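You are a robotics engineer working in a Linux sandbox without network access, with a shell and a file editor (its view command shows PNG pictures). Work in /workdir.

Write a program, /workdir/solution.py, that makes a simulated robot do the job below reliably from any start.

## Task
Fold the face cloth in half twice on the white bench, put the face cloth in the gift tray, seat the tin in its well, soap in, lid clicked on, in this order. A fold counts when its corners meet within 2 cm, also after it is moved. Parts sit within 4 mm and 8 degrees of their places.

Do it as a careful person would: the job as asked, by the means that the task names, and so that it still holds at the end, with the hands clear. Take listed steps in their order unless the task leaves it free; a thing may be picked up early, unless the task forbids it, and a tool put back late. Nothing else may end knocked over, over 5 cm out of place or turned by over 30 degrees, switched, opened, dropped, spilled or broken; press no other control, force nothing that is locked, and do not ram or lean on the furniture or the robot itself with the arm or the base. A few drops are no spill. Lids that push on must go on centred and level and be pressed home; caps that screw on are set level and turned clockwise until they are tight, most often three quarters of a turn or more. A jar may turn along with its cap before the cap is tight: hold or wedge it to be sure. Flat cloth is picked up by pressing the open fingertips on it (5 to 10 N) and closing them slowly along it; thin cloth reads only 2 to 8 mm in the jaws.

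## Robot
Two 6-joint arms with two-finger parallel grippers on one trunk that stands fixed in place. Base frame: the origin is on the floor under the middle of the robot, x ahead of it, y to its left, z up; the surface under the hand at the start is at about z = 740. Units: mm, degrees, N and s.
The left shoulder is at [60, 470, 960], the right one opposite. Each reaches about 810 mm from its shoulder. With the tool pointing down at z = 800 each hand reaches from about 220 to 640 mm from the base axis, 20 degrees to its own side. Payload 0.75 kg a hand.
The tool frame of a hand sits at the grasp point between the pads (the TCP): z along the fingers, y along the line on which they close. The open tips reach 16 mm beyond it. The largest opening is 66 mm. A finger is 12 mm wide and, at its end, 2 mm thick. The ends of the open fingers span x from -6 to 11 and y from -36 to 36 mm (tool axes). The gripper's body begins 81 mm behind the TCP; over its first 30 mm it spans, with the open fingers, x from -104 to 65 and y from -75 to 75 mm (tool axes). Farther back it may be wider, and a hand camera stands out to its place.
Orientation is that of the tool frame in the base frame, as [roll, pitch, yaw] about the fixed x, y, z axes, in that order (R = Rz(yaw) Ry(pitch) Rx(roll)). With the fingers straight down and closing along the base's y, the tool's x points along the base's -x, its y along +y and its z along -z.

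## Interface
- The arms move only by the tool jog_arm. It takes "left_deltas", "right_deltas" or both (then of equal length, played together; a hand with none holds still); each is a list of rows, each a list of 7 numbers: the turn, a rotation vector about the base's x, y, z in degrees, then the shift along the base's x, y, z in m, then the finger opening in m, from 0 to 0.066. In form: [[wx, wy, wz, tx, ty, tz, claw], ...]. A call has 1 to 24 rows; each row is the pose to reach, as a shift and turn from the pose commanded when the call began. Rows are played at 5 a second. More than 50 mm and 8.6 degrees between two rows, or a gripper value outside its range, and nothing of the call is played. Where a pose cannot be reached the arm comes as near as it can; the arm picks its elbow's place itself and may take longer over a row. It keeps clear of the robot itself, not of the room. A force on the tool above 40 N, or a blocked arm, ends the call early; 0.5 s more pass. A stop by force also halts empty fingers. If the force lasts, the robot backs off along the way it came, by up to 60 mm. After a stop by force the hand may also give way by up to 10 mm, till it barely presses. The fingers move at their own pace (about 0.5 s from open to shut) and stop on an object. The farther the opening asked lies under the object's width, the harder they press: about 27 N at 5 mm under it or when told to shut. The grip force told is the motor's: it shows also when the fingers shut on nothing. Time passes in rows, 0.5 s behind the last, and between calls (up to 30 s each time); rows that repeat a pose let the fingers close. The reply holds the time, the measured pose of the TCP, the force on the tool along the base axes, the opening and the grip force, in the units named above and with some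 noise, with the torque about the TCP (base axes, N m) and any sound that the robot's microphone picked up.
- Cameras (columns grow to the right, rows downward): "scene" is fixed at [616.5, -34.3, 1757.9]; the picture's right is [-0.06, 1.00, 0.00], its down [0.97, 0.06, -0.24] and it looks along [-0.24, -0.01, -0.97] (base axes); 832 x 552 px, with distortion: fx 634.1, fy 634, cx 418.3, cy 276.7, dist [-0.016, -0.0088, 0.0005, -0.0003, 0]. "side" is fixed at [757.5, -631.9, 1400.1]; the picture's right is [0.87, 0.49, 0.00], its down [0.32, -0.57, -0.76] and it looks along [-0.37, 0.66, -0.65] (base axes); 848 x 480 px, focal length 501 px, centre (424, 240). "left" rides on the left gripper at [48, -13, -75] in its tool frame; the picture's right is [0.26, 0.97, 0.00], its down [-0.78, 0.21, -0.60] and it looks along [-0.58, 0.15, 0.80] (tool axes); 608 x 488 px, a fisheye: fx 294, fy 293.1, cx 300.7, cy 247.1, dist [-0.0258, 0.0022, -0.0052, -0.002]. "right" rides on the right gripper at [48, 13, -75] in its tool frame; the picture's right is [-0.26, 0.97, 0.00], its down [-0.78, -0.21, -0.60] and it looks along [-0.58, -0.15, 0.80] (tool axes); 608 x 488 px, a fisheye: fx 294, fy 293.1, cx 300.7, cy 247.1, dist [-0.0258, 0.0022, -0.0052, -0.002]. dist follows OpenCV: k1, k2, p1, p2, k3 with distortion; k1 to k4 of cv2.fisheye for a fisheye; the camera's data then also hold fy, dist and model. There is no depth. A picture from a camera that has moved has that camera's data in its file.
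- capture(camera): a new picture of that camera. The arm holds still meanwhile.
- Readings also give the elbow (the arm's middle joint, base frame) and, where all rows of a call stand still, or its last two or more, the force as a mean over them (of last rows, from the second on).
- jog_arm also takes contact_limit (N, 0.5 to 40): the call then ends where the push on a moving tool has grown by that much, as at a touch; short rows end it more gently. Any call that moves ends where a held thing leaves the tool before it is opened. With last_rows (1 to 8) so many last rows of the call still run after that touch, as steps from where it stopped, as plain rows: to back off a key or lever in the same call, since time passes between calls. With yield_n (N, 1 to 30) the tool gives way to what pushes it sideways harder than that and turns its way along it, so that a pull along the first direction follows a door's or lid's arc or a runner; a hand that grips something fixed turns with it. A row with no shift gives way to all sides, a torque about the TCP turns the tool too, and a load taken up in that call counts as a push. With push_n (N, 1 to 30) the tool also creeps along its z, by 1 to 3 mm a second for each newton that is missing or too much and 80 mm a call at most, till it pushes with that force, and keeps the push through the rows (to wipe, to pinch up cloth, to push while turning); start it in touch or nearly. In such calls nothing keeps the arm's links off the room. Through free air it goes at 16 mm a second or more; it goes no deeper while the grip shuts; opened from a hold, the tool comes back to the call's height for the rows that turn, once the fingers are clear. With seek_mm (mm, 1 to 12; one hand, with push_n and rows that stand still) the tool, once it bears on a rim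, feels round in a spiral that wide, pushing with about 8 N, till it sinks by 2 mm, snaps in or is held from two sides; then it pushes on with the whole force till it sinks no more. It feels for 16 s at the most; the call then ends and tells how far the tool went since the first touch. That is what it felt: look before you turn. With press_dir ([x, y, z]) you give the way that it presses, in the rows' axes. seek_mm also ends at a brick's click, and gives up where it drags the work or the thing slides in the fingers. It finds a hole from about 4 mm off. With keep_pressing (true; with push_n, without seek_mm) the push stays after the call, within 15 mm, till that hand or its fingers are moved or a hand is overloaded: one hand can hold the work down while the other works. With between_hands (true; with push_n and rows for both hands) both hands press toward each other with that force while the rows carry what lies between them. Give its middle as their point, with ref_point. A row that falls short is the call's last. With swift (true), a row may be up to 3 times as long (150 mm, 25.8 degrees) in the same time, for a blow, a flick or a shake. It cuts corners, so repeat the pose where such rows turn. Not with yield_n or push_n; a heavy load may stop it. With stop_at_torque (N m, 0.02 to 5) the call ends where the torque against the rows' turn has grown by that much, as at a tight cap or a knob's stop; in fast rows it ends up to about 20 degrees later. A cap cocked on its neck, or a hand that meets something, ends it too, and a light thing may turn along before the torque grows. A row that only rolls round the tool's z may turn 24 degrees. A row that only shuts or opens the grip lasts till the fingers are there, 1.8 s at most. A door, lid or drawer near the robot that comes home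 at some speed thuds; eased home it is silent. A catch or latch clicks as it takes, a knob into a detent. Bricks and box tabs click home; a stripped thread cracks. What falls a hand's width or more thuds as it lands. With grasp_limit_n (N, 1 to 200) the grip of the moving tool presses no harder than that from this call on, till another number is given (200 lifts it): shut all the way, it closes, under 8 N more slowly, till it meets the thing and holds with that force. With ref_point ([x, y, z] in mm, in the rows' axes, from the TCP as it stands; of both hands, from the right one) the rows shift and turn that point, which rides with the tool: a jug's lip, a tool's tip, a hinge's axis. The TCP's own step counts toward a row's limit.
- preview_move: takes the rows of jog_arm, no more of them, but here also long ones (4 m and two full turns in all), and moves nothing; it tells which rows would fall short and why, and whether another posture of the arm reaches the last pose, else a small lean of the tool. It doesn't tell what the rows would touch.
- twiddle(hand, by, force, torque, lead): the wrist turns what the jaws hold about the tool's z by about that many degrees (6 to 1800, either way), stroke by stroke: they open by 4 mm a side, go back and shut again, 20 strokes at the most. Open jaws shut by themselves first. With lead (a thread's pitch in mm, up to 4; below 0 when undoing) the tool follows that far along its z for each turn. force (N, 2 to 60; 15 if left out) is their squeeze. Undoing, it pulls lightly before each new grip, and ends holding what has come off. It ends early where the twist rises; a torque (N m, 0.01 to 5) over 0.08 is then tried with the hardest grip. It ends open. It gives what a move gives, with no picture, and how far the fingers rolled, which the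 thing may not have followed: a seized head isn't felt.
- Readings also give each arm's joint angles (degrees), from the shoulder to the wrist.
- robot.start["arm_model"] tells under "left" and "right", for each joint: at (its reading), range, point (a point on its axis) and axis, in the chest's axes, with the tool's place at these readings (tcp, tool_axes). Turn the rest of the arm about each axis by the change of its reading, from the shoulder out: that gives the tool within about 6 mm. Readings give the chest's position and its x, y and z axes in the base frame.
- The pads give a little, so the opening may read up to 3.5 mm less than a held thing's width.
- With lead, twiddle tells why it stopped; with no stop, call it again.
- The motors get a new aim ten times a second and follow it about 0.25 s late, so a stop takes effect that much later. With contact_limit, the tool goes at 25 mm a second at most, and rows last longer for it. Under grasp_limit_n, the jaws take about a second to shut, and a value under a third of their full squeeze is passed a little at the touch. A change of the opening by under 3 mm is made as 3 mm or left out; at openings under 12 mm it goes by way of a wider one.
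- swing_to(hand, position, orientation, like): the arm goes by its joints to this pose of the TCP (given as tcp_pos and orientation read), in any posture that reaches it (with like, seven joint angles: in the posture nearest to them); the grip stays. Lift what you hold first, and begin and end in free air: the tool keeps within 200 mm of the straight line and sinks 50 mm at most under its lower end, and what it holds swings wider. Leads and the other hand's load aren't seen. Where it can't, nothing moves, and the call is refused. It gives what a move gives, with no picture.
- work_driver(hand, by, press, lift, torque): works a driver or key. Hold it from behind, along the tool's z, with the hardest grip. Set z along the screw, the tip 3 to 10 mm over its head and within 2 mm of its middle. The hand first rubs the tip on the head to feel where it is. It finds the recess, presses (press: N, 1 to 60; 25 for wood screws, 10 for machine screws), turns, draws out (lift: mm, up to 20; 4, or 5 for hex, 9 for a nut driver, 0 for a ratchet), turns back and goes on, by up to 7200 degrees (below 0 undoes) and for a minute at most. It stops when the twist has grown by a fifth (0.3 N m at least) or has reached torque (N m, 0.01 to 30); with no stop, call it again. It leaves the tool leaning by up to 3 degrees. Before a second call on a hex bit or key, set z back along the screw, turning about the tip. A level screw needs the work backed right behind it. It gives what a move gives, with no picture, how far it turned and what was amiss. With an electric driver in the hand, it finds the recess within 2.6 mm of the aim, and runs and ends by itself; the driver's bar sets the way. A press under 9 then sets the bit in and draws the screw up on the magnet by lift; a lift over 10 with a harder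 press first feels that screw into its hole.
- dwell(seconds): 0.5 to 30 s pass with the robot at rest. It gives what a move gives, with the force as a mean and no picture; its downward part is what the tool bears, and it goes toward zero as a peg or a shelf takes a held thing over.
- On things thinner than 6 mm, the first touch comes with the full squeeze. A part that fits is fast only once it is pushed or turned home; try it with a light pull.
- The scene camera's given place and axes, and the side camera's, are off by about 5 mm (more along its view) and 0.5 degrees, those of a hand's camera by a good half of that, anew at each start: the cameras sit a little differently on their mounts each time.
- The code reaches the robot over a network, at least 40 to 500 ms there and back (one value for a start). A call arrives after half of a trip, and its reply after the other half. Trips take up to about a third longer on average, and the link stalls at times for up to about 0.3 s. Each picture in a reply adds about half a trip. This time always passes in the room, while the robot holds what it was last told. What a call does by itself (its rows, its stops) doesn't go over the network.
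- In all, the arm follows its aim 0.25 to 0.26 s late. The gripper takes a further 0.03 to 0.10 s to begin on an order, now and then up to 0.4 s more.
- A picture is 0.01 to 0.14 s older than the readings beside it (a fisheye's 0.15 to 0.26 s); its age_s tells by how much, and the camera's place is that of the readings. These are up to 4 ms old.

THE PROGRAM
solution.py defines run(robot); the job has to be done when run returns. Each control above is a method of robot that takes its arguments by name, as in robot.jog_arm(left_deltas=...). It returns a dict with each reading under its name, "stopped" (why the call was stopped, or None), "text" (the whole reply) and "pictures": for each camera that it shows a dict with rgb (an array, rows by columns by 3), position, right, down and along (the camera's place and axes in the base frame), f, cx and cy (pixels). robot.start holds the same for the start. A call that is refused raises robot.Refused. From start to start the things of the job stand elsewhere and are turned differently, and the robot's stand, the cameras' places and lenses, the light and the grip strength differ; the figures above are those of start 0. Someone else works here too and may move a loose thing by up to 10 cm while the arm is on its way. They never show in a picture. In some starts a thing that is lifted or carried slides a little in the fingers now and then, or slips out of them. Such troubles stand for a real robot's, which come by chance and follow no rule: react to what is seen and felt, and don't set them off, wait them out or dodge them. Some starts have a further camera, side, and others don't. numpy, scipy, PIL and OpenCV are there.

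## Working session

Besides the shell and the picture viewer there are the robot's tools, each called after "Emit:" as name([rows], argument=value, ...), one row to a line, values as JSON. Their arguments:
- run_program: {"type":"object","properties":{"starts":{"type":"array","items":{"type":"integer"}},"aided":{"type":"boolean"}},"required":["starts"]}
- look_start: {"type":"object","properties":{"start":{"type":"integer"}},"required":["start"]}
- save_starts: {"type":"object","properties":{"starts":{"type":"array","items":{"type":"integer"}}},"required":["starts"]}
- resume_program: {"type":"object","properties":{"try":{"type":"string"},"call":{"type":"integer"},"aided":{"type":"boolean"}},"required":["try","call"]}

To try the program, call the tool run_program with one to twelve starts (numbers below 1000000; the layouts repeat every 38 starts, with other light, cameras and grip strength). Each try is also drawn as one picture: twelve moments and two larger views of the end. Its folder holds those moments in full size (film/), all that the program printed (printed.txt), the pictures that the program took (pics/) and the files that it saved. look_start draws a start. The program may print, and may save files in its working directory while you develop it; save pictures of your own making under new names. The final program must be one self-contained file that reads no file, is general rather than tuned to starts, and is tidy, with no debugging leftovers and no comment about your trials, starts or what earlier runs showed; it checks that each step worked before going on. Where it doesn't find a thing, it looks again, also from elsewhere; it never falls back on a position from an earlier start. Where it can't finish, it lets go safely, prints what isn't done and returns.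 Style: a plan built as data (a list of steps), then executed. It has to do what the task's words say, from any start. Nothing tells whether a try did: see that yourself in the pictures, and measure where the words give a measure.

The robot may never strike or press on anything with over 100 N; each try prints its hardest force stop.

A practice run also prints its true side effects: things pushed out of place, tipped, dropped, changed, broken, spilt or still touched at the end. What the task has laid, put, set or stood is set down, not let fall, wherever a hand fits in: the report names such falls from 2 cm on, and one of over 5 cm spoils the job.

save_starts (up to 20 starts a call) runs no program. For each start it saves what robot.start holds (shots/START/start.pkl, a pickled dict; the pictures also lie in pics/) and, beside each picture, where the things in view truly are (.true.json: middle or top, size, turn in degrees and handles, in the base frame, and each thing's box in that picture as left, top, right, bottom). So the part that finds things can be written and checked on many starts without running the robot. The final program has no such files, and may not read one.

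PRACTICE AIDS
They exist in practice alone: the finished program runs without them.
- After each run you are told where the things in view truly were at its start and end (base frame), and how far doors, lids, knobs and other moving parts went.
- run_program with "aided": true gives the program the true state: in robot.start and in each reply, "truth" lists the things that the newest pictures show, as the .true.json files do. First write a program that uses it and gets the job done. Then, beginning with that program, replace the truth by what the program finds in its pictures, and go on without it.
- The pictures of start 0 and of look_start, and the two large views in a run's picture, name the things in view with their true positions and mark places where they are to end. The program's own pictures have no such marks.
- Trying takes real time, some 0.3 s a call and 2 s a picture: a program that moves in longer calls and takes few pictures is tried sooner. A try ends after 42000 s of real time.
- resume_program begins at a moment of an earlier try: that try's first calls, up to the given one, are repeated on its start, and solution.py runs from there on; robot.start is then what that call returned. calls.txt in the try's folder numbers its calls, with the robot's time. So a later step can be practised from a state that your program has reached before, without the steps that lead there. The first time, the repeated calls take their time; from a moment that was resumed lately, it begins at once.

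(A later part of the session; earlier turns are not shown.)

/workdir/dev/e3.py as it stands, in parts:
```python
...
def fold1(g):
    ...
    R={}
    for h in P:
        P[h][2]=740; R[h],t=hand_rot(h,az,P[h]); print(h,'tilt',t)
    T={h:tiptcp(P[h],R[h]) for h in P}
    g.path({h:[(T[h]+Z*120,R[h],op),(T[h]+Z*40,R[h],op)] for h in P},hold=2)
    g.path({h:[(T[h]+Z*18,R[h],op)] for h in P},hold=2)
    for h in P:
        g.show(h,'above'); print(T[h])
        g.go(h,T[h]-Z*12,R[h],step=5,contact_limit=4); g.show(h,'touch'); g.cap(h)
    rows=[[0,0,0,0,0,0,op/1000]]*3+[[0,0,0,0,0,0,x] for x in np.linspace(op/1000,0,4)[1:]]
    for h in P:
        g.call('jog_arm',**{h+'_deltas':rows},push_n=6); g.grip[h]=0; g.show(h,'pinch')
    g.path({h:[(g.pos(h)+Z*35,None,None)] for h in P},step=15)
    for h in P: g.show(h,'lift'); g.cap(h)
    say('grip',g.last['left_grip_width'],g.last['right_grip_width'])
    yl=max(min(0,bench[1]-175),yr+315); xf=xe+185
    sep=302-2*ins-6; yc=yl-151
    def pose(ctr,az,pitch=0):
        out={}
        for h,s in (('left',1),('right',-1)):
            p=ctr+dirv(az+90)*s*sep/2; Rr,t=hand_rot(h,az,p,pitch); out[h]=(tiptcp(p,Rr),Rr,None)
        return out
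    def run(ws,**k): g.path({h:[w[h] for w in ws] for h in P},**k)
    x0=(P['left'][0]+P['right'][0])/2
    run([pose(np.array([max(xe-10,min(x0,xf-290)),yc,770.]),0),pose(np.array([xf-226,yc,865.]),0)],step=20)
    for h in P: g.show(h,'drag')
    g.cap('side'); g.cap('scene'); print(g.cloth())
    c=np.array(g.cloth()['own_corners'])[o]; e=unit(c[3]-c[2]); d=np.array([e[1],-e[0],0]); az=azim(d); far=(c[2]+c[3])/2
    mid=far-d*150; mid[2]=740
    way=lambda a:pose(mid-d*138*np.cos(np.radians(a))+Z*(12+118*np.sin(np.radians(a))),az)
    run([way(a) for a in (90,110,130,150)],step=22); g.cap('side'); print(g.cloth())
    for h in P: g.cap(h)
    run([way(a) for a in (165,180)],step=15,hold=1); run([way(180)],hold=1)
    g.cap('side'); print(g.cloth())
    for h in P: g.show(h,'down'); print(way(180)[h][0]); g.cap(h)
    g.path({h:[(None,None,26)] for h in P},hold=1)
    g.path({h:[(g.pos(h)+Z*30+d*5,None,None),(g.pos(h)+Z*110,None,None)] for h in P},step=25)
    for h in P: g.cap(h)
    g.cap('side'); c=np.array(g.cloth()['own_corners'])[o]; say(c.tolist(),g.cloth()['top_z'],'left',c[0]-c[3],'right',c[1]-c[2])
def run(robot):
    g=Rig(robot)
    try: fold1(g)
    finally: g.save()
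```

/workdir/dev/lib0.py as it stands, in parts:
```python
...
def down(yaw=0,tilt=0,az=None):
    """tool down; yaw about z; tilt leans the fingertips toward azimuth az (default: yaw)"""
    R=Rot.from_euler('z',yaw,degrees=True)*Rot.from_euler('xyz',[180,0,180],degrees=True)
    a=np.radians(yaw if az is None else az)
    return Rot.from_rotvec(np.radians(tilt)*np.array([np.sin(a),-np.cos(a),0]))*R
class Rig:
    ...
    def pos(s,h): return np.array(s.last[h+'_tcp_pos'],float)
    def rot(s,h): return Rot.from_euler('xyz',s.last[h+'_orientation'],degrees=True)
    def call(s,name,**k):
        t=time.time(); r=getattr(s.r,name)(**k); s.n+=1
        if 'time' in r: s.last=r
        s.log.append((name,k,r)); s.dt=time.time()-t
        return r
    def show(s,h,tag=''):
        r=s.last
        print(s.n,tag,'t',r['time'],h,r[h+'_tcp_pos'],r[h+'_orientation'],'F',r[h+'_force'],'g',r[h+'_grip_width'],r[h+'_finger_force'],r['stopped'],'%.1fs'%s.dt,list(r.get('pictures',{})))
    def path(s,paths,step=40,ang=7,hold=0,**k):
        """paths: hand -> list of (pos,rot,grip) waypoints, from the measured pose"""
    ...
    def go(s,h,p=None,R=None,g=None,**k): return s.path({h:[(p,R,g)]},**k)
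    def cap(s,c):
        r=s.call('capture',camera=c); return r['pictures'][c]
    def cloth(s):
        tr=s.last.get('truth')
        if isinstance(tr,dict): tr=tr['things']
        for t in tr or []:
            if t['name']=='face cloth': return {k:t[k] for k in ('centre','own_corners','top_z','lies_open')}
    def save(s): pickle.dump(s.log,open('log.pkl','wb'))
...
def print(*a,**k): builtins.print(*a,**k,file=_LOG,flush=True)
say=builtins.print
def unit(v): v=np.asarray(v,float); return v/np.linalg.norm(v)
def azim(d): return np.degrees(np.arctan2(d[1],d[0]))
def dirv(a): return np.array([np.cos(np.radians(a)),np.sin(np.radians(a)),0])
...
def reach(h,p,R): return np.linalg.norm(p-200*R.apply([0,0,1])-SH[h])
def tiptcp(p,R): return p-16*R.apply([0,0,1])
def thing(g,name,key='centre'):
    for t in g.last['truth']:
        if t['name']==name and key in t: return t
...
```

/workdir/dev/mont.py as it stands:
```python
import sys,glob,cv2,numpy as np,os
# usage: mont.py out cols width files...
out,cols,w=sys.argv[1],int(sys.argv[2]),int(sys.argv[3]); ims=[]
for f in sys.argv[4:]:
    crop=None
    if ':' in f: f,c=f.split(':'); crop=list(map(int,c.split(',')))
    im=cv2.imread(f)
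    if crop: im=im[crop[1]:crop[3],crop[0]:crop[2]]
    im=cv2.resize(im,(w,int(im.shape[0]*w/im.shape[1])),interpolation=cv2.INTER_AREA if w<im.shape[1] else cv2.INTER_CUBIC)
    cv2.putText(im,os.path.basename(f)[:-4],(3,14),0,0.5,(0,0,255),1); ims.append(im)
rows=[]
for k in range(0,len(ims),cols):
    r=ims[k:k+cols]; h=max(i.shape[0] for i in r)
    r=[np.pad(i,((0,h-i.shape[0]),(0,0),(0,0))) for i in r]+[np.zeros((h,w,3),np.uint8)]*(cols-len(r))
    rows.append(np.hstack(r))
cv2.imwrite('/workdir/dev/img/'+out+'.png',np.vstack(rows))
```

Emit:
run_program(starts=[0,37,21], aided=true)

```text
start 0: the program ran to its end; ended at 35 s after 28 calls; force stops 0; side effects: none; picture: runs/005_start0/film.png
truly, at the start (base frame, mm): face cloth middle [528.0, -172.0, 743.0], its own corners [[333.0, -66.0, 743.0], [420.0, -355.0, 743.0], [712.0, -274.0, 743.0], [626.0, 15.0, 743.0]], 100% lying open; white bench top [680.0, 190.0, 740.0], turned -90.0 degrees; gift tray top [572.0, 247.0, 745.0], turned -95.0 degrees; gift tray middle [569.0, 210.0, 754.0], turned -95.0 degrees; soap tin middle [330.0, 313.0, 760.0], turned -129.0 degrees; round soap middle [366.0, 205.0, 758.0], turned 90.0 degrees; soap tin lid middle [318.0, 130.0, 752.0], turned -172.0 degrees; tin board middle [366.0, 205.0, 743.0], turned -90.0 degrees; folded yellow t-shirt middle [504.0, 556.0, 775.0], turned -89.0 degrees
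truly, at the end (base frame, mm): face cloth middle [400.0, -163.0, 747.0], its own corners [[482.0, -14.0, 743.0], [474.0, -311.0, 743.0], [447.0, -311.0, 743.0], [453.0, -12.0, 743.0]], 54% lying open; white bench top [680.0, 190.0, 740.0], turned -90.0 degrees; gift tray top [572.0, 247.0, 745.0], turned -95.0 degrees; gift tray middle [569.0, 210.0, 754.0], turned -95.0 degrees; soap tin middle [330.0, 313.0, 760.0], turned -129.0 degrees; round soap middle [366.0, 205.0, 758.0], turned 90.0 degrees; soap tin lid middle [318.0, 130.0, 752.0], turned -172.0 degrees; tin board middle [366.0, 205.0, 743.0], turned -90.0 degrees
grip 3.9 3.9
[[482.0, -14.0, 743.0], [474.0, -311.0, 743.0], [447.0, -311.0, 743.0], [453.0, -12.0, 743.0]] 762.0 left [29. -2.  0.] right [27.  0.  0.]

start 37: the program ran to its end; ended at 48 s after 28 calls; force stops 0; side effects: none; picture: runs/005_start37/film.png
truly, at the start (base frame, mm): face cloth middle [532.0, -252.0, 743.0], its own corners [[369.0, -102.0, 743.0], [382.0, -403.0, 743.0], [686.0, -396.0, 743.0], [672.0, -95.0, 743.0]], 100% lying open; white bench top [680.0, 140.0, 740.0], turned -90.0 degrees; gift tray top [575.0, 181.0, 745.0], turned -97.0 degrees; gift tray middle [571.0, 144.0, 754.0], turned -97.0 degrees; soap tin middle [346.0, 227.0, 760.0], turned 19.0 degrees; round soap middle [366.0, 155.0, 758.0], turned 90.0 degrees; soap tin lid middle [333.0, 16.0, 750.0], turned 111.0 degrees; tin board middle [366.0, 155.0, 743.0], turned -90.0 degrees
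truly, at the end (base frame, mm): face cloth middle [402.0, -188.0, 746.0], its own corners [[499.0, -41.0, 743.0], [476.0, -334.0, 745.0], [445.0, -339.0, 743.0], [466.0, -44.0, 743.0]], 53% lying open; white bench top [680.0, 140.0, 740.0], turned -90.0 degrees; gift tray top [575.0, 181.0, 745.0], turned -97.0 degrees; gift tray middle [571.0, 144.0, 754.0], turned -97.0 degrees; soap tin middle [346.0, 227.0, 760.0], turned 19.0 degrees; soap tin lid middle [333.0, 16.0, 750.0], turned 111.0 degrees; tin board middle [366.0, 155.0, 743.0], turned -90.0 degrees
grip 5.0 3.9
[[499.0, -41.0, 743.0], [476.0, -334.0, 745.0], [445.0, -339.0, 743.0], [466.0, -44.0, 743.0]] 761.0 left [33.  3.  0.] right [31.  5.  2.]

start 21: the program ran to its end; ended at 46 s after 28 calls; force stops 0; side effects: none; picture: runs/005_start21/film.png
truly, at the start (base frame, mm): face cloth middle [504.0, -21.0, 743.0], its own corners [[371.0, 157.0, 743.0], [328.0, -142.0, 743.0], [628.0, -191.0, 743.0], [671.0, 108.0, 743.0]], 100% lying open; white bench top [680.0, 340.0, 740.0], turned -90.0 degrees; gift tray top [582.0, 378.0, 745.0], turned -105.0 degrees; gift tray middle [573.0, 342.0, 754.0], turned -105.0 degrees; soap tin middle [313.0, 427.0, 759.0], turned -143.0 degrees; round soap middle [361.0, 349.0, 758.0], turned 91.0 degrees; soap tin lid middle [306.0, 267.0, 751.0], turned -110.0 degrees; tin board middle [361.0, 349.0, 743.0], turned -89.0 degrees
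truly, at the end (base frame, mm): face cloth middle [392.0, -127.0, 746.0], its own corners [[461.0, 29.0, 751.0], [477.0, -267.0, 752.0], [453.0, -277.0, 743.0], [451.0, 22.0, 743.0]], 54% lying open; white bench top [680.0, 340.0, 740.0], turned -90.0 degrees; gift tray top [582.0, 378.0, 745.0], turned -105.0 degrees; gift tray middle [573.0, 342.0, 754.0], turned -105.0 degrees; soap tin middle [313.0, 427.0, 759.0], turned -143.0 degrees; round soap middle [361.0, 349.0, 758.0], turned 91.0 degrees; soap tin lid middle [306.0, 267.0, 751.0], turned -110.0 degrees; tin board middle [361.0, 349.0, 743.0], turned -89.0 degrees
grip 3.8 4.8
[[461.0, 29.0, 751.0], [477.0, -267.0, 752.0], [453.0, -277.0, 743.0], [451.0, 22.0, 743.0]] 761.0 left [10.  7.  8.] right [24. 10.  9.]
```

```bash
cd /workdir/runs; cut -c1-170 005_start37/out.txt; S=:200,130,650,470; D=005_start37/pics; python3 /workdir/dev/mont.py m 4 400 $(ls $D/*_left.png | tail -n +2 | sed -n '1,2p;4,5p') $(ls $D/*_right.png | tail -n +2| sed -n '1,2p;4,5p') $(for f in $(ls 005_start0/pics/*_side.png | tail -n +2); do echo $f$S; done)
```

```text
left tilt 30
right tilt 10
2 above t 6.0 left [376.9, -112.5, 767.3] [-179.6, 29.3, 92.4] F [-7.9, 12.4, 1.7] g 40.0 0.0 None 2.8s []
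[ 379.5 -113.6  753.9]
3 touch t 8.0 left [379.0, -116.6, 758.5] [-180.0, 30.1, 92.4] F [1.0, -2.8, 1.5] g 40.0 0.0 stopped in row 5 (left hand): the force on the tool changed by as much as was
4 above t 8.0 right [389.5, -387.3, 772.8] [179.8, 9.9, -87.6] F [0.1, -0.3, 0.3] g 40.0 0.1 stopped in row 5 (left hand): the force on the tool changed by as much as was
[ 391.2 -385.4  755.8]
5 touch t 10.5 right [388.9, -387.2, 760.1] [179.5, 9.8, -87.8] F [0.9, 0.3, -3.1] g 40.0 0.6 stopped in row 5 (right hand): the force on the tool changed by as much as w
7 pinch t 19.5 left [386.9, -131.0, 757.1] [179.1, 31.5, 92.4] F [-6.7, 13.0, 9.4] g 5.2 6.6 None 51.8s []
8 pinch t 23.7 right [395.8, -385.5, 760.0] [-178.8, 10.1, -88.0] F [0.0, -1.6, 10.5] g 3.9 33.1 None 27.8s []
9 lift t 25.2 left [382.5, -124.0, 759.9] [-179.6, 29.1, 92.8] F [7.9, -12.2, -4.7] g 5.0 5.8 None 10.6s []
10 lift t 25.2 right [390.5, -386.1, 785.0] [179.9, 10.0, -87.8] F [5.1, -0.1, -4.7] g 3.9 32.6 None 4.0s []
12 drag t 29.8 left [244.5, -58.2, 887.2] [-180.0, 9.9, 89.3] F [0.2, 0.9, -3.9] g 4.9 5.9 None 20.1s []
12 drag t 29.8 right [244.0, -318.8, 882.4] [179.6, 9.5, -89.9] F [-0.2, -0.7, -3.3] g 3.9 32.8 None 20.1s []
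{'centre': [329.0, -188.0, 782.0], 'own_corners': [[242.0, -35.0, 881.0], [244.0, -324.0, 866.0], [455.0, -337.0, 743.0], [455.0, -37.0, 743.0]], 'top_z': 882.0, 'lies_op
{'centre': [393.0, -188.0, 761.0], 'own_corners': [[419.0, -41.0, 833.0], [422.0, -323.0, 812.0], [454.0, -337.0, 743.0], [455.0, -37.0, 743.0]], 'top_z': 838.0, 'lies_op
{'centre': [400.0, -188.0, 748.0], 'own_corners': [[440.0, -36.0, 755.0], [448.0, -325.0, 752.0], [446.0, -337.0, 742.0], [464.0, -45.0, 743.0]], 'top_z': 771.0, 'lies_op
21 down t 40.5 left [441.9, -53.2, 765.5] [180.0, 26.3, 89.7] F [-7.8, 7.3, 4.4] g 4.9 5.9 None 3.6s []
[443.  -52.  766.4]
22 down t 40.5 right [446.8, -316.2, 768.9] [-179.3, 10.3, -89.8] F [-0.6, 1.2, 2.9] g 3.9 33.1 None 4.9s []
[ 443.  -317.8  767.8]
```

View /workdir/dev/img/m.png

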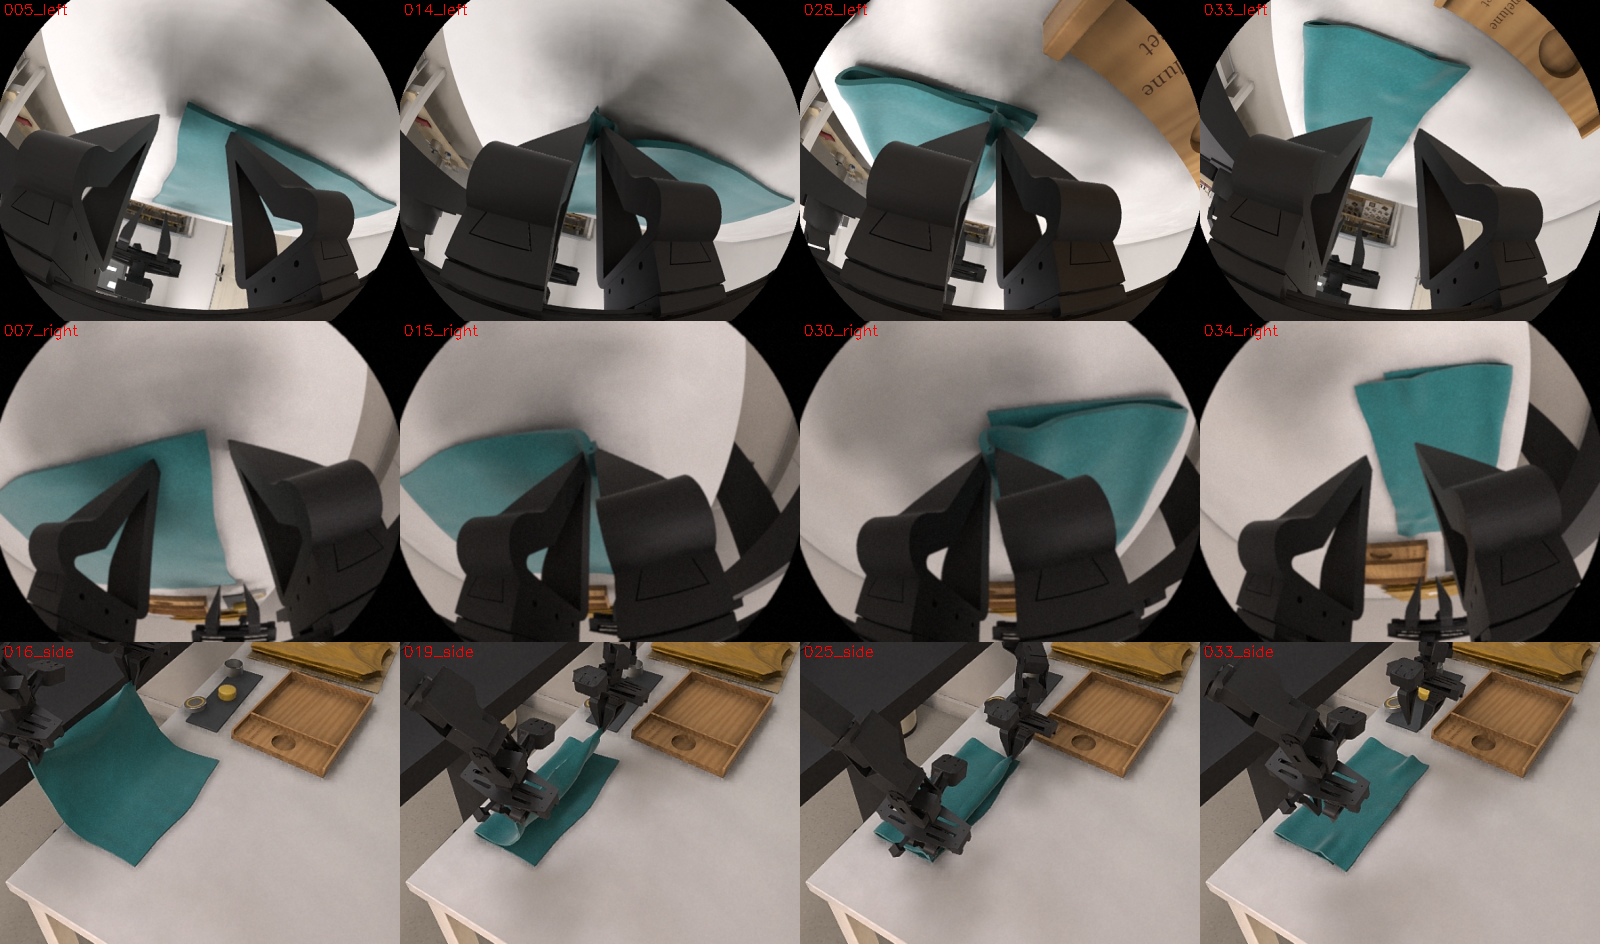

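```bash
cd /workdir
python3 - <<'E'
s=open('/workdir/dev/e3.py').read()
s=s.replace("push_n=6)","push_n=6,press_dir=[0,0,-1])")
s=s.replace("g.path({h:[(g.pos(h)+Z*35,None,None)] for h in P},step=15)","g.path({h:[(g.pos(h)+Z*45,None,None)] for h in P},step=15)")
s=s.replace("mid=far-d*150; mid[2]=740","mid=far-d*160; mid[2]=740").replace("mid-d*138*np.cos(np.radians(a))+Z*(12+118*","mid-d*122*np.cos(np.radians(a))+Z*(14+108*")
s=s.replace("; g.cap(h)\n","\n").replace("g.cap('side'); ","").replace("g.cap('scene'); ","g.cap('scene'); ").replace("    for h in P: g.cap(h)\n","")
s=s.replace("; print(g.cloth())\n","\n").replace("    print(g.cloth())\n","")
s=s.replace("    c=np.array(g.cloth()['own_corners'])[o]; say(c.tolist()","    g.cap('scene'); c=np.array(g.cloth()['own_corners'])[o]; say(c.tolist()")
s=s[:s.index('def run(robot)')]+"    return o\n"
open('/workdir/dev/f1.py','w').write(s)
E
cat > dev/e4.py <<'E'
def fold2(g,o,op,out,gx,pitch,hh):
    H='right'
    g.go('left',[330,250,950],down(-30))
    g.cap('scene'); c=np.array(g.cloth()['own_corners'])[o]
    rc=(c[1]+c[2])/2; lc=(c[0]+c[3])/2; d=unit((lc-rc)*[1,1,0]); az=azim(d); f=dirv(az-90)
    ex=min(c[1]@d,c[2]@d); p=rc-f*gx; p+=d*(ex-p@d+op/2-out); p[2]=756
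    R=down(az-90)
    g.go(H,p+Z*60,R,op); g.go(H,p+Z*28,R); g.go(H,p+Z*25,R); g.show(H,'above2')
    g.go(H,p-Z*12,R,step=5,contact_limit=4); g.show(H,'touch'); g.cap(H)
    rows=[[0,0,0,0,0,0,op/1000]]*3+[[0,0,0,0,0,0,x] for x in np.linspace(op/1000,0,4)[1:]]
    g.call('jog_arm',right_deltas=rows,push_n=6,press_dir=[0,0,-1]); g.grip[H]=0; g.show(H,'pinch')
    g.go(H,g.pos(H)+Z*35,step=15); g.show(H,'lift'); g.cap(H); g.cap('side'); print(g.cloth()); say('grip2',g.last['right_grip_width'])
    c=np.array(g.cloth()['own_corners'])[o]; lc=(c[0]+c[3])/2
    dep=op-out; rad=(302-dep*2+5)/2
    mid=lc-f*gx-d*(rad+dep); mid[2]=740
    def way(a):
        q=mid-d*rad*np.cos(np.radians(a))+Z*(20+hh*np.sin(np.radians(a)))
        for t in range(0,40):
            Rr=down(az-90,-pitch*np.clip((a-30)/120,0,1),az)*Rot.from_euler('y',-t,degrees=True)
            Rr=Rot.from_rotvec(np.radians(pitch*np.clip((a-30)/120,0,1))*-dirv(az-90))*down(az-90,t)
            if reach(H,tiptcp(q,Rr),Rr)<585: break
        return tiptcp(q,Rr),Rr,None
    g.path({H:[way(a) for a in (30,50,70,90)]},step=22); g.show(H,'top'); g.cap('side'); g.cap(H); print(g.cloth())
    g.path({H:[way(a) for a in (110,130,150)]},step=22); g.show(H,'over'); g.cap('side'); print(g.cloth())
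    g.path({H:[way(a) for a in (165,180)]},step=15,hold=1); g.path({H:[way(180)]},hold=1); g.show(H,'down'); print(way(180)[0]); g.cap('side'); g.cap(H); print(g.cloth())
    g.go(H,g=30,hold=1)
    g.path({H:[(g.pos(H)+Z*30+d*5,None,None),(g.pos(H)+Z*110-d*60,down(0),None)]},step=25)
    g.cap(H); g.go(H,[300,-350,950]); g.cap('side'); g.cap('scene'); c=np.array(g.cloth()['own_corners'])[o]; say('fold2',c.tolist(),g.cloth()['top_z'],'spread',max(np.linalg.norm(a-b) for a in c for b in c).round())
def freeair(g):
    rng=np.random.default_rng(0); H='left'
    tr=np.array(thing(g,'gift tray')['centre']); cmd=g.pos(H); cR=g.rot(H)
    def mv(p,R,hold=0):
        nonlocal cmd,cR
        m=int(np.ceil(max(1e-3,np.linalg.norm(p-cmd)/40,np.degrees((R*cR.inv()).magnitude())/7)))
        rv=(R*cR.inv()).as_rotvec(degrees=True)
        rows=[[*map(float,rv*j/m),*map(float,(p-cmd)*j/m/1000),0.066] for j in list(range(1,m+1))+[m]*hold]
        g.call('jog_arm',left_deltas=rows); cmd=p.copy(); cR=R
    for k in range(14):
        p=np.array([tr[0]-60,tr[1]-60,860.])+rng.uniform(-1,1,3)*[50,60,50]; R=down(rng.uniform(-70,10),rng.uniform(0,15))
        mv(p,R); mv(p,R,1); g.cap(H)
        if k%2==0:
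            v=unit(rng.normal(size=3))
            for s in (2,2,2,4,4,-2,-2,-4,-4,-4,-4): mv(cmd+v*s,R)
            g.cap(H)
def run(robot):
    g=Rig(robot); key=int(g.cloth()['centre'][0])
    try:
        if key in (535,547): return freeair(g)
        o=fold1(g); print('CALLS',g.n)
        fold2(g,o,*{528:(44,10,65,0,105),502:(44,10,45,25,105),516:(62,10,60,25,95),569:(44,10,65,25,80)}[key])
    finally: g.save()
E
cat dev/lib0.py dev/f1.py dev/e4.py > solution.py; python3 -c "import ast;ast.parse(open('solution.py').read())"; tail -22 dev/f1.py
```

```text
    yl=max(min(0,bench[1]-175),yr+315); xf=xe+185
    sep=302-2*ins-6; yc=yl-151
    def pose(ctr,az,pitch=0):
        out={}
        for h,s in (('left',1),('right',-1)):
            p=ctr+dirv(az+90)*s*sep/2; Rr,t=hand_rot(h,az,p,pitch); out[h]=(tiptcp(p,Rr),Rr,None)
        return out
    def run(ws,**k): g.path({h:[w[h] for w in ws] for h in P},**k)
    x0=(P['left'][0]+P['right'][0])/2
    run([pose(np.array([max(xe-10,min(x0,xf-290)),yc,770.]),0),pose(np.array([xf-226,yc,865.]),0)],step=20)
    for h in P: g.show(h,'drag')
    g.cap('scene')
    c=np.array(g.cloth()['own_corners'])[o]; e=unit(c[3]-c[2]); d=np.array([e[1],-e[0],0]); az=azim(d); far=(c[2]+c[3])/2
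    mid=far-d*160; mid[2]=740
    way=lambda a:pose(mid-d*122*np.cos(np.radians(a))+Z*(14+108*np.sin(np.radians(a))),az)
    run([way(a) for a in (90,110,130,150)],step=22)
    run([way(a) for a in (165,180)],step=15,hold=1); run([way(180)],hold=1)
    for h in P: g.show(h,'down'); print(way(180)[h][0])
    g.path({h:[(None,None,26)] for h in P},hold=1)
    g.path({h:[(g.pos(h)+Z*30+d*5,None,None),(g.pos(h)+Z*110,None,None)] for h in P},step=25)
    g.cap('scene'); c=np.array(g.cloth()['own_corners'])[o]; say(c.tolist(),g.cloth()['top_z'],'left',c[0]-c[3],'right',c[1]-c[2])
    return o
```

Emit:
run_program(starts=[0,4,11,5,2,3], aided=true)

```text
start 0: the program ran to its end; ended at 65 s after 41 calls; force stops 0; side effects: none; picture: runs/006_start0/film.png
truly, at the start (base frame, mm): face cloth middle [528.0, -172.0, 743.0], its own corners [[333.0, -66.0, 743.0], [420.0, -355.0, 743.0], [712.0, -274.0, 743.0], [626.0, 15.0, 743.0]], 100% lying open; white bench top [680.0, 190.0, 740.0], turned -90.0 degrees; gift tray top [572.0, 247.0, 745.0], turned -95.0 degrees; gift tray middle [569.0, 210.0, 754.0], turned -95.0 degrees; soap tin middle [330.0, 313.0, 760.0], turned -129.0 degrees; round soap middle [366.0, 205.0, 758.0], turned 90.0 degrees; soap tin lid middle [318.0, 130.0, 752.0], turned -172.0 degrees; tin board middle [366.0, 205.0, 743.0], turned -90.0 degrees; folded yellow t-shirt middle [504.0, 556.0, 775.0], turned -89.0 degrees
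truly, at the end (base frame, mm): face cloth middle [398.0, -110.0, 752.0], its own corners [[479.0, -52.0, 747.0], [474.0, -26.0, 743.0], [471.0, -42.0, 761.0], [460.0, -48.0, 743.0]], 30% lying open; white bench top [680.0, 190.0, 740.0], turned -90.0 degrees; gift tray top [572.0, 247.0, 745.0], turned -95.0 degrees; gift tray middle [569.0, 210.0, 754.0], turned -95.0 degrees; soap tin middle [330.0, 313.0, 760.0], turned -129.0 degrees; round soap middle [366.0, 205.0, 758.0], turned 90.0 degrees; soap tin lid middle [318.0, 130.0, 752.0], turned -172.0 degrees; tin board middle [366.0, 205.0, 743.0], turned -90.0 degrees; folded yellow t-shirt middle [504.0, 556.0, 775.0], turned -89.0 degrees; folded yellow t-shirt middle [521.0, 561.0, 755.0], turned -91.0 degrees; shirt board middle [510.0, 560.0, 743.0], turned -90.0 degrees
grip 3.9 3.9
[[475.0, -14.0, 753.0], [469.0, -308.0, 752.0], [460.0, -309.0, 743.0], [457.0, -10.0, 743.0]] 763.0 left [18. -4. 10.] right [9. 1. 9.]
grip2 8.6
fold2 [[479.0, -52.0, 747.0], [474.0, -26.0, 743.0], [471.0, -42.0, 761.0], [460.0, -48.0, 743.0]] 768.0 spread 27.0

start 4: the program ran to its end; ended at 63 s after 41 calls; force stops 0; side effects: none; picture: runs/006_start4/film.png
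truly, at the start (base frame, mm): face cloth middle [502.0, -126.0, 743.0], its own corners [[343.0, 29.0, 743.0], [348.0, -273.0, 743.0], [652.0, -274.0, 743.0], [647.0, 28.0, 743.0]], 100% lying open; white bench top [680.0, 290.0, 740.0], turned -90.0 degrees; gift tray top [564.0, 348.0, 745.0], turned -90.0 degrees; gift tray middle [564.0, 311.0, 754.0], turned -90.0 degrees; soap tin middle [352.0, 421.0, 760.0], turned 68.0 degrees; round soap middle [366.0, 305.0, 758.0], turned 90.0 degrees; soap tin lid middle [331.0, 190.0, 752.0], turned 15.0 degrees; tin board middle [366.0, 305.0, 743.0], turned -90.0 degrees; folded yellow t-shirt middle [503.0, 656.0, 775.0], turned -89.0 degrees; folded yellow t-shirt middle [520.0, 661.0, 755.0], turned -91.0 degrees; shirt board middle [510.0, 660.0, 743.0], turned -90.0 degrees
truly, at the end (base frame, mm): face cloth middle [409.0, -110.0, 754.0], its own corners [[478.0, -21.0, 746.0], [475.0, -28.0, 754.0], [461.0, -63.0, 769.0], [461.0, -20.0, 743.0]], 29% lying open; white bench top [680.0, 290.0, 740.0], turned -90.0 degrees; gift tray top [564.0, 348.0, 745.0], turned -90.0 degrees; gift tray middle [564.0, 311.0, 754.0], turned -90.0 degrees; soap tin middle [352.0, 421.0, 760.0], turned 68.0 degrees; round soap middle [366.0, 305.0, 758.0], turned 90.0 degrees; soap tin lid middle [331.0, 190.0, 752.0], turned 15.0 degrees; tin board middle [366.0, 305.0, 743.0], turned -90.0 degrees
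grip 3.7 3.7
[[478.0, -5.0, 750.0], [476.0, -296.0, 750.0], [459.0, -303.0, 743.0], [461.0, -3.0, 743.0]] 760.0 left [17. -2.  7.] right [17.  7.  7.]
grip2 5.1
fold2 [[478.0, -21.0, 746.0], [475.0, -28.0, 754.0], [461.0, -63.0, 769.0], [461.0, -20.0, 743.0]] 783.0 spread 51.0

start 11: the program ran to its end; ended at 71 s after 41 calls; force stops 0; side effects: none; picture: runs/006_start11/film.png
truly, at the start (base frame, mm): face cloth middle [516.0, -167.0, 743.0], its own corners [[356.0, -14.0, 743.0], [363.0, -316.0, 743.0], [667.0, -314.0, 743.0], [659.0, -12.0, 743.0]], 100% lying open; white bench top [680.0, 190.0, 740.0], turned -90.0 degrees; gift tray top [556.0, 244.0, 745.0], turned -86.0 degrees; gift tray middle [558.0, 207.0, 754.0], turned -86.0 degrees; soap tin middle [325.0, 339.0, 760.0], turned -92.0 degrees; round soap middle [366.0, 205.0, 758.0], turned 90.0 degrees; soap tin lid middle [366.0, 115.0, 752.0], turned 90.0 degrees; tin board middle [366.0, 205.0, 743.0], turned -90.0 degrees; folded yellow t-shirt middle [504.0, 556.0, 775.0], turned -89.0 degrees; folded yellow t-shirt middle [521.0, 561.0, 755.0], turned -91.0 degrees; shirt board middle [510.0, 560.0, 743.0], turned -90.0 degrees
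truly, at the end (base frame, mm): face cloth middle [402.0, -115.0, 754.0], its own corners [[454.0, -74.0, 749.0], [475.0, -33.0, 754.0], [458.0, -43.0, 771.0], [461.0, -48.0, 743.0]], 28% lying open; white bench top [680.0, 190.0, 740.0], turned -90.0 degrees; gift tray top [556.0, 244.0, 745.0], turned -86.0 degrees; gift tray middle [558.0, 207.0, 754.0], turned -86.0 degrees; soap tin middle [325.0, 339.0, 760.0], turned -92.0 degrees; round soap middle [366.0, 205.0, 758.0], turned 90.0 degrees; soap tin lid middle [366.0, 115.0, 752.0], turned 90.0 degrees; tin board middle [366.0, 205.0, 743.0], turned -90.0 degrees; folded yellow t-shirt middle [504.0, 556.0, 775.0], turned -89.0 degrees; folded yellow t-shirt middle [521.0, 561.0, 755.0], turned -91.0 degrees; shirt board middle [510.0, 560.0, 743.0], turned -90.0 degrees
grip 3.4 4.8
[[447.0, -27.0, 750.0], [483.0, -296.0, 748.0], [466.0, -302.0, 743.0], [455.0, 0.0, 743.0]] 764.0 left [ -8. -27.   7.] right [17.  6.  5.]
grip2 7.1
fold2 [[454.0, -74.0, 749.0], [475.0, -33.0, 754.0], [458.0, -43.0, 771.0], [461.0, -48.0, 743.0]] 779.0 spread 46.0

start 5: the program ran to its end; ended at 57 s after 41 calls; force stops 0; side effects: none; picture: runs/006_start5/film.png
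truly, at the start (base frame, mm): face cloth middle [569.0, -114.0, 743.0], its own corners [[411.0, 41.0, 743.0], [414.0, -261.0, 743.0], [718.0, -263.0, 743.0], [714.0, 39.0, 743.0]], 100% lying open; white bench top [730.0, 290.0, 740.0], turned -90.0 degrees; gift tray top [622.0, 327.0, 745.0], turned -88.0 degrees; gift tray middle [623.0, 290.0, 754.0], turned -88.0 degrees; soap tin middle [409.0, 383.0, 760.0], turned 87.0 degrees; round soap middle [404.0, 293.0, 758.0], turned 87.0 degrees; soap tin lid middle [399.0, 203.0, 752.0], turned 87.0 degrees; tin board middle [404.0, 293.0, 743.0], turned -93.0 degrees
truly, at the end (base frame, mm): face cloth middle [460.0, -115.0, 754.0], its own corners [[539.0, -54.0, 748.0], [522.0, -49.0, 753.0], [534.0, -60.0, 779.0], [526.0, -49.0, 743.0]], 28% lying open; white bench top [730.0, 290.0, 740.0], turned -90.0 degrees; gift tray top [622.0, 327.0, 745.0], turned -88.0 degrees; gift tray middle [623.0, 290.0, 754.0], turned -88.0 degrees; soap tin middle [409.0, 383.0, 760.0], turned 87.0 degrees; round soap middle [404.0, 293.0, 758.0], turned 87.0 degrees; soap tin lid middle [399.0, 203.0, 752.0], turned 87.0 degrees; tin board middle [404.0, 293.0, 743.0], turned -93.0 degrees
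grip 3.5 4.0
[[539.0, -31.0, 748.0], [502.0, -322.0, 753.0], [498.0, -324.0, 743.0], [526.0, -25.0, 743.0]] 761.0 left [13. -6.  5.] right [ 4.  2. 10.]
grip2 10.5
fold2 [[539.0, -54.0, 748.0], [522.0, -49.0, 753.0], [534.0, -60.0, 779.0], [526.0, -49.0, 743.0]] 779.0 spread 38.0

start 2: the program ran to its end; ended at 118 s after 126 calls; force stops 0; side effects: none; picture: runs/006_start2/film.png
truly, at the start (base frame, mm): face cloth middle [535.0, -55.0, 743.0], its own corners [[354.0, 73.0, 743.0], [406.0, -224.0, 743.0], [706.0, -178.0, 743.0], [654.0, 119.0, 743.0]], 100% lying open; white bench top [680.0, 290.0, 740.0], turned -90.0 degrees; gift tray top [560.0, 337.0, 745.0], turned -95.0 degrees; gift tray middle [557.0, 300.0, 754.0], turned -95.0 degrees; soap tin middle [366.0, 395.0, 760.0], turned 90.0 degrees; round soap middle [366.0, 305.0, 758.0], turned 90.0 degrees; soap tin lid middle [340.0, 192.0, 752.0], turned 126.0 degrees; tin board middle [366.0, 305.0, 743.0], turned -90.0 degrees; folded yellow t-shirt middle [503.0, 656.0, 775.0], turned -89.0 degrees; folded yellow t-shirt middle [520.0, 661.0, 755.0], turned -91.0 degrees; shirt board middle [510.0, 660.0, 743.0], turned -90.0 degrees
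truly, at the end (base frame, mm): face cloth middle [535.0, -55.0, 743.0], its own corners [[354.0, 73.0, 743.0], [406.0, -224.0, 743.0], [706.0, -178.0, 743.0], [654.0, 119.0, 743.0]], 100% lying open; white bench top [680.0, 290.0, 740.0], turned -90.0 degrees; gift tray top [560.0, 337.0, 745.0], turned -95.0 degrees; gift tray middle [557.0, 300.0, 754.0], turned -95.0 degrees; soap tin middle [366.0, 395.0, 760.0], turned 90.0 degrees; round soap middle [366.0, 305.0, 758.0], turned 90.0 degrees; soap tin lid middle [340.0, 192.0, 752.0], turned 126.0 degrees; tin board middle [366.0, 305.0, 743.0], turned -90.0 degrees; folded yellow t-shirt middle [503.0, 656.0, 775.0], turned -89.0 degrees; folded yellow t-shirt middle [520.0, 661.0, 755.0], turned -91.0 degrees; shirt board middle [510.0, 660.0, 743.0], turned -90.0 degrees

start 3: the program ran to its end; ended at 143 s after 126 calls; force stops 0; side effects: none; picture: runs/006_start3/film.png
truly, at the start (base frame, mm): face cloth middle [547.0, -192.0, 743.0], its own corners [[358.0, -76.0, 743.0], [430.0, -370.0, 743.0], [726.0, -303.0, 743.0], [654.0, -10.0, 743.0]], 100% lying open; white bench top [680.0, 190.0, 740.0], turned -90.0 degrees; gift tray top [585.0, 233.0, 745.0], turned -105.0 degrees; gift tray middle [575.0, 197.0, 754.0], turned -105.0 degrees; soap tin middle [311.0, 336.0, 758.0], turned 29.0 degrees; round soap middle [366.0, 205.0, 758.0], turned 90.0 degrees; soap tin lid middle [332.0, 109.0, 752.0], turned -157.0 degrees; tin board middle [366.0, 205.0, 743.0], turned -90.0 degrees; folded yellow t-shirt middle [503.0, 556.0, 775.0], turned -89.0 degrees; folded yellow t-shirt middle [520.0, 561.0, 755.0], turned -91.0 degrees; shirt board middle [510.0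, 560.0, 743.0], turned -90.0 degrees
truly, at the end (base frame, mm): face cloth middle [547.0, -192.0, 743.0], its own corners [[358.0, -76.0, 743.0], [430.0, -370.0, 743.0], [726.0, -303.0, 743.0], [654.0, -10.0, 743.0]], 100% lying open; white bench top [680.0, 190.0, 740.0], turned -90.0 degrees; gift tray top [585.0, 233.0, 745.0], turned -105.0 degrees; gift tray middle [575.0, 197.0, 754.0], turned -105.0 degrees; soap tin middle [311.0, 336.0, 758.0], turned 29.0 degrees; round soap middle [366.0, 205.0, 758.0], turned 90.0 degrees; soap tin lid middle [332.0, 109.0, 752.0], turned -157.0 degrees; tin board middle [366.0, 205.0, 743.0], turned -90.0 degrees; folded yellow t-shirt middle [503.0, 556.0, 775.0], turned -89.0 degrees; folded yellow t-shirt middle [520.0, 561.0, 755.0], turned -91.0 degrees; shirt board middle [510.0, 560.0, 743.0], turned -90.0 degrees
```

```bash
cd /workdir/runs; S=:200,130,650,470; L=""; for s in 0 4 11 5; do D=006_start$s/pics; R=($(ls $D/*_right.png | tail -n +2)); L="$L ${R[1]} ${R[2]} ${R[3]} ${R[4]}"; done; python3 /workdir/dev/mont.py m 4 420 $L; D=006_start0/pics; python3 /workdir/dev/mont.py m2 5 340 $(for s in 0 5; do for f in $(ls 006_start$s/pics/*_side.png | tail -n +2); do echo $f$S; done; done)
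```

```text
(no output)
```

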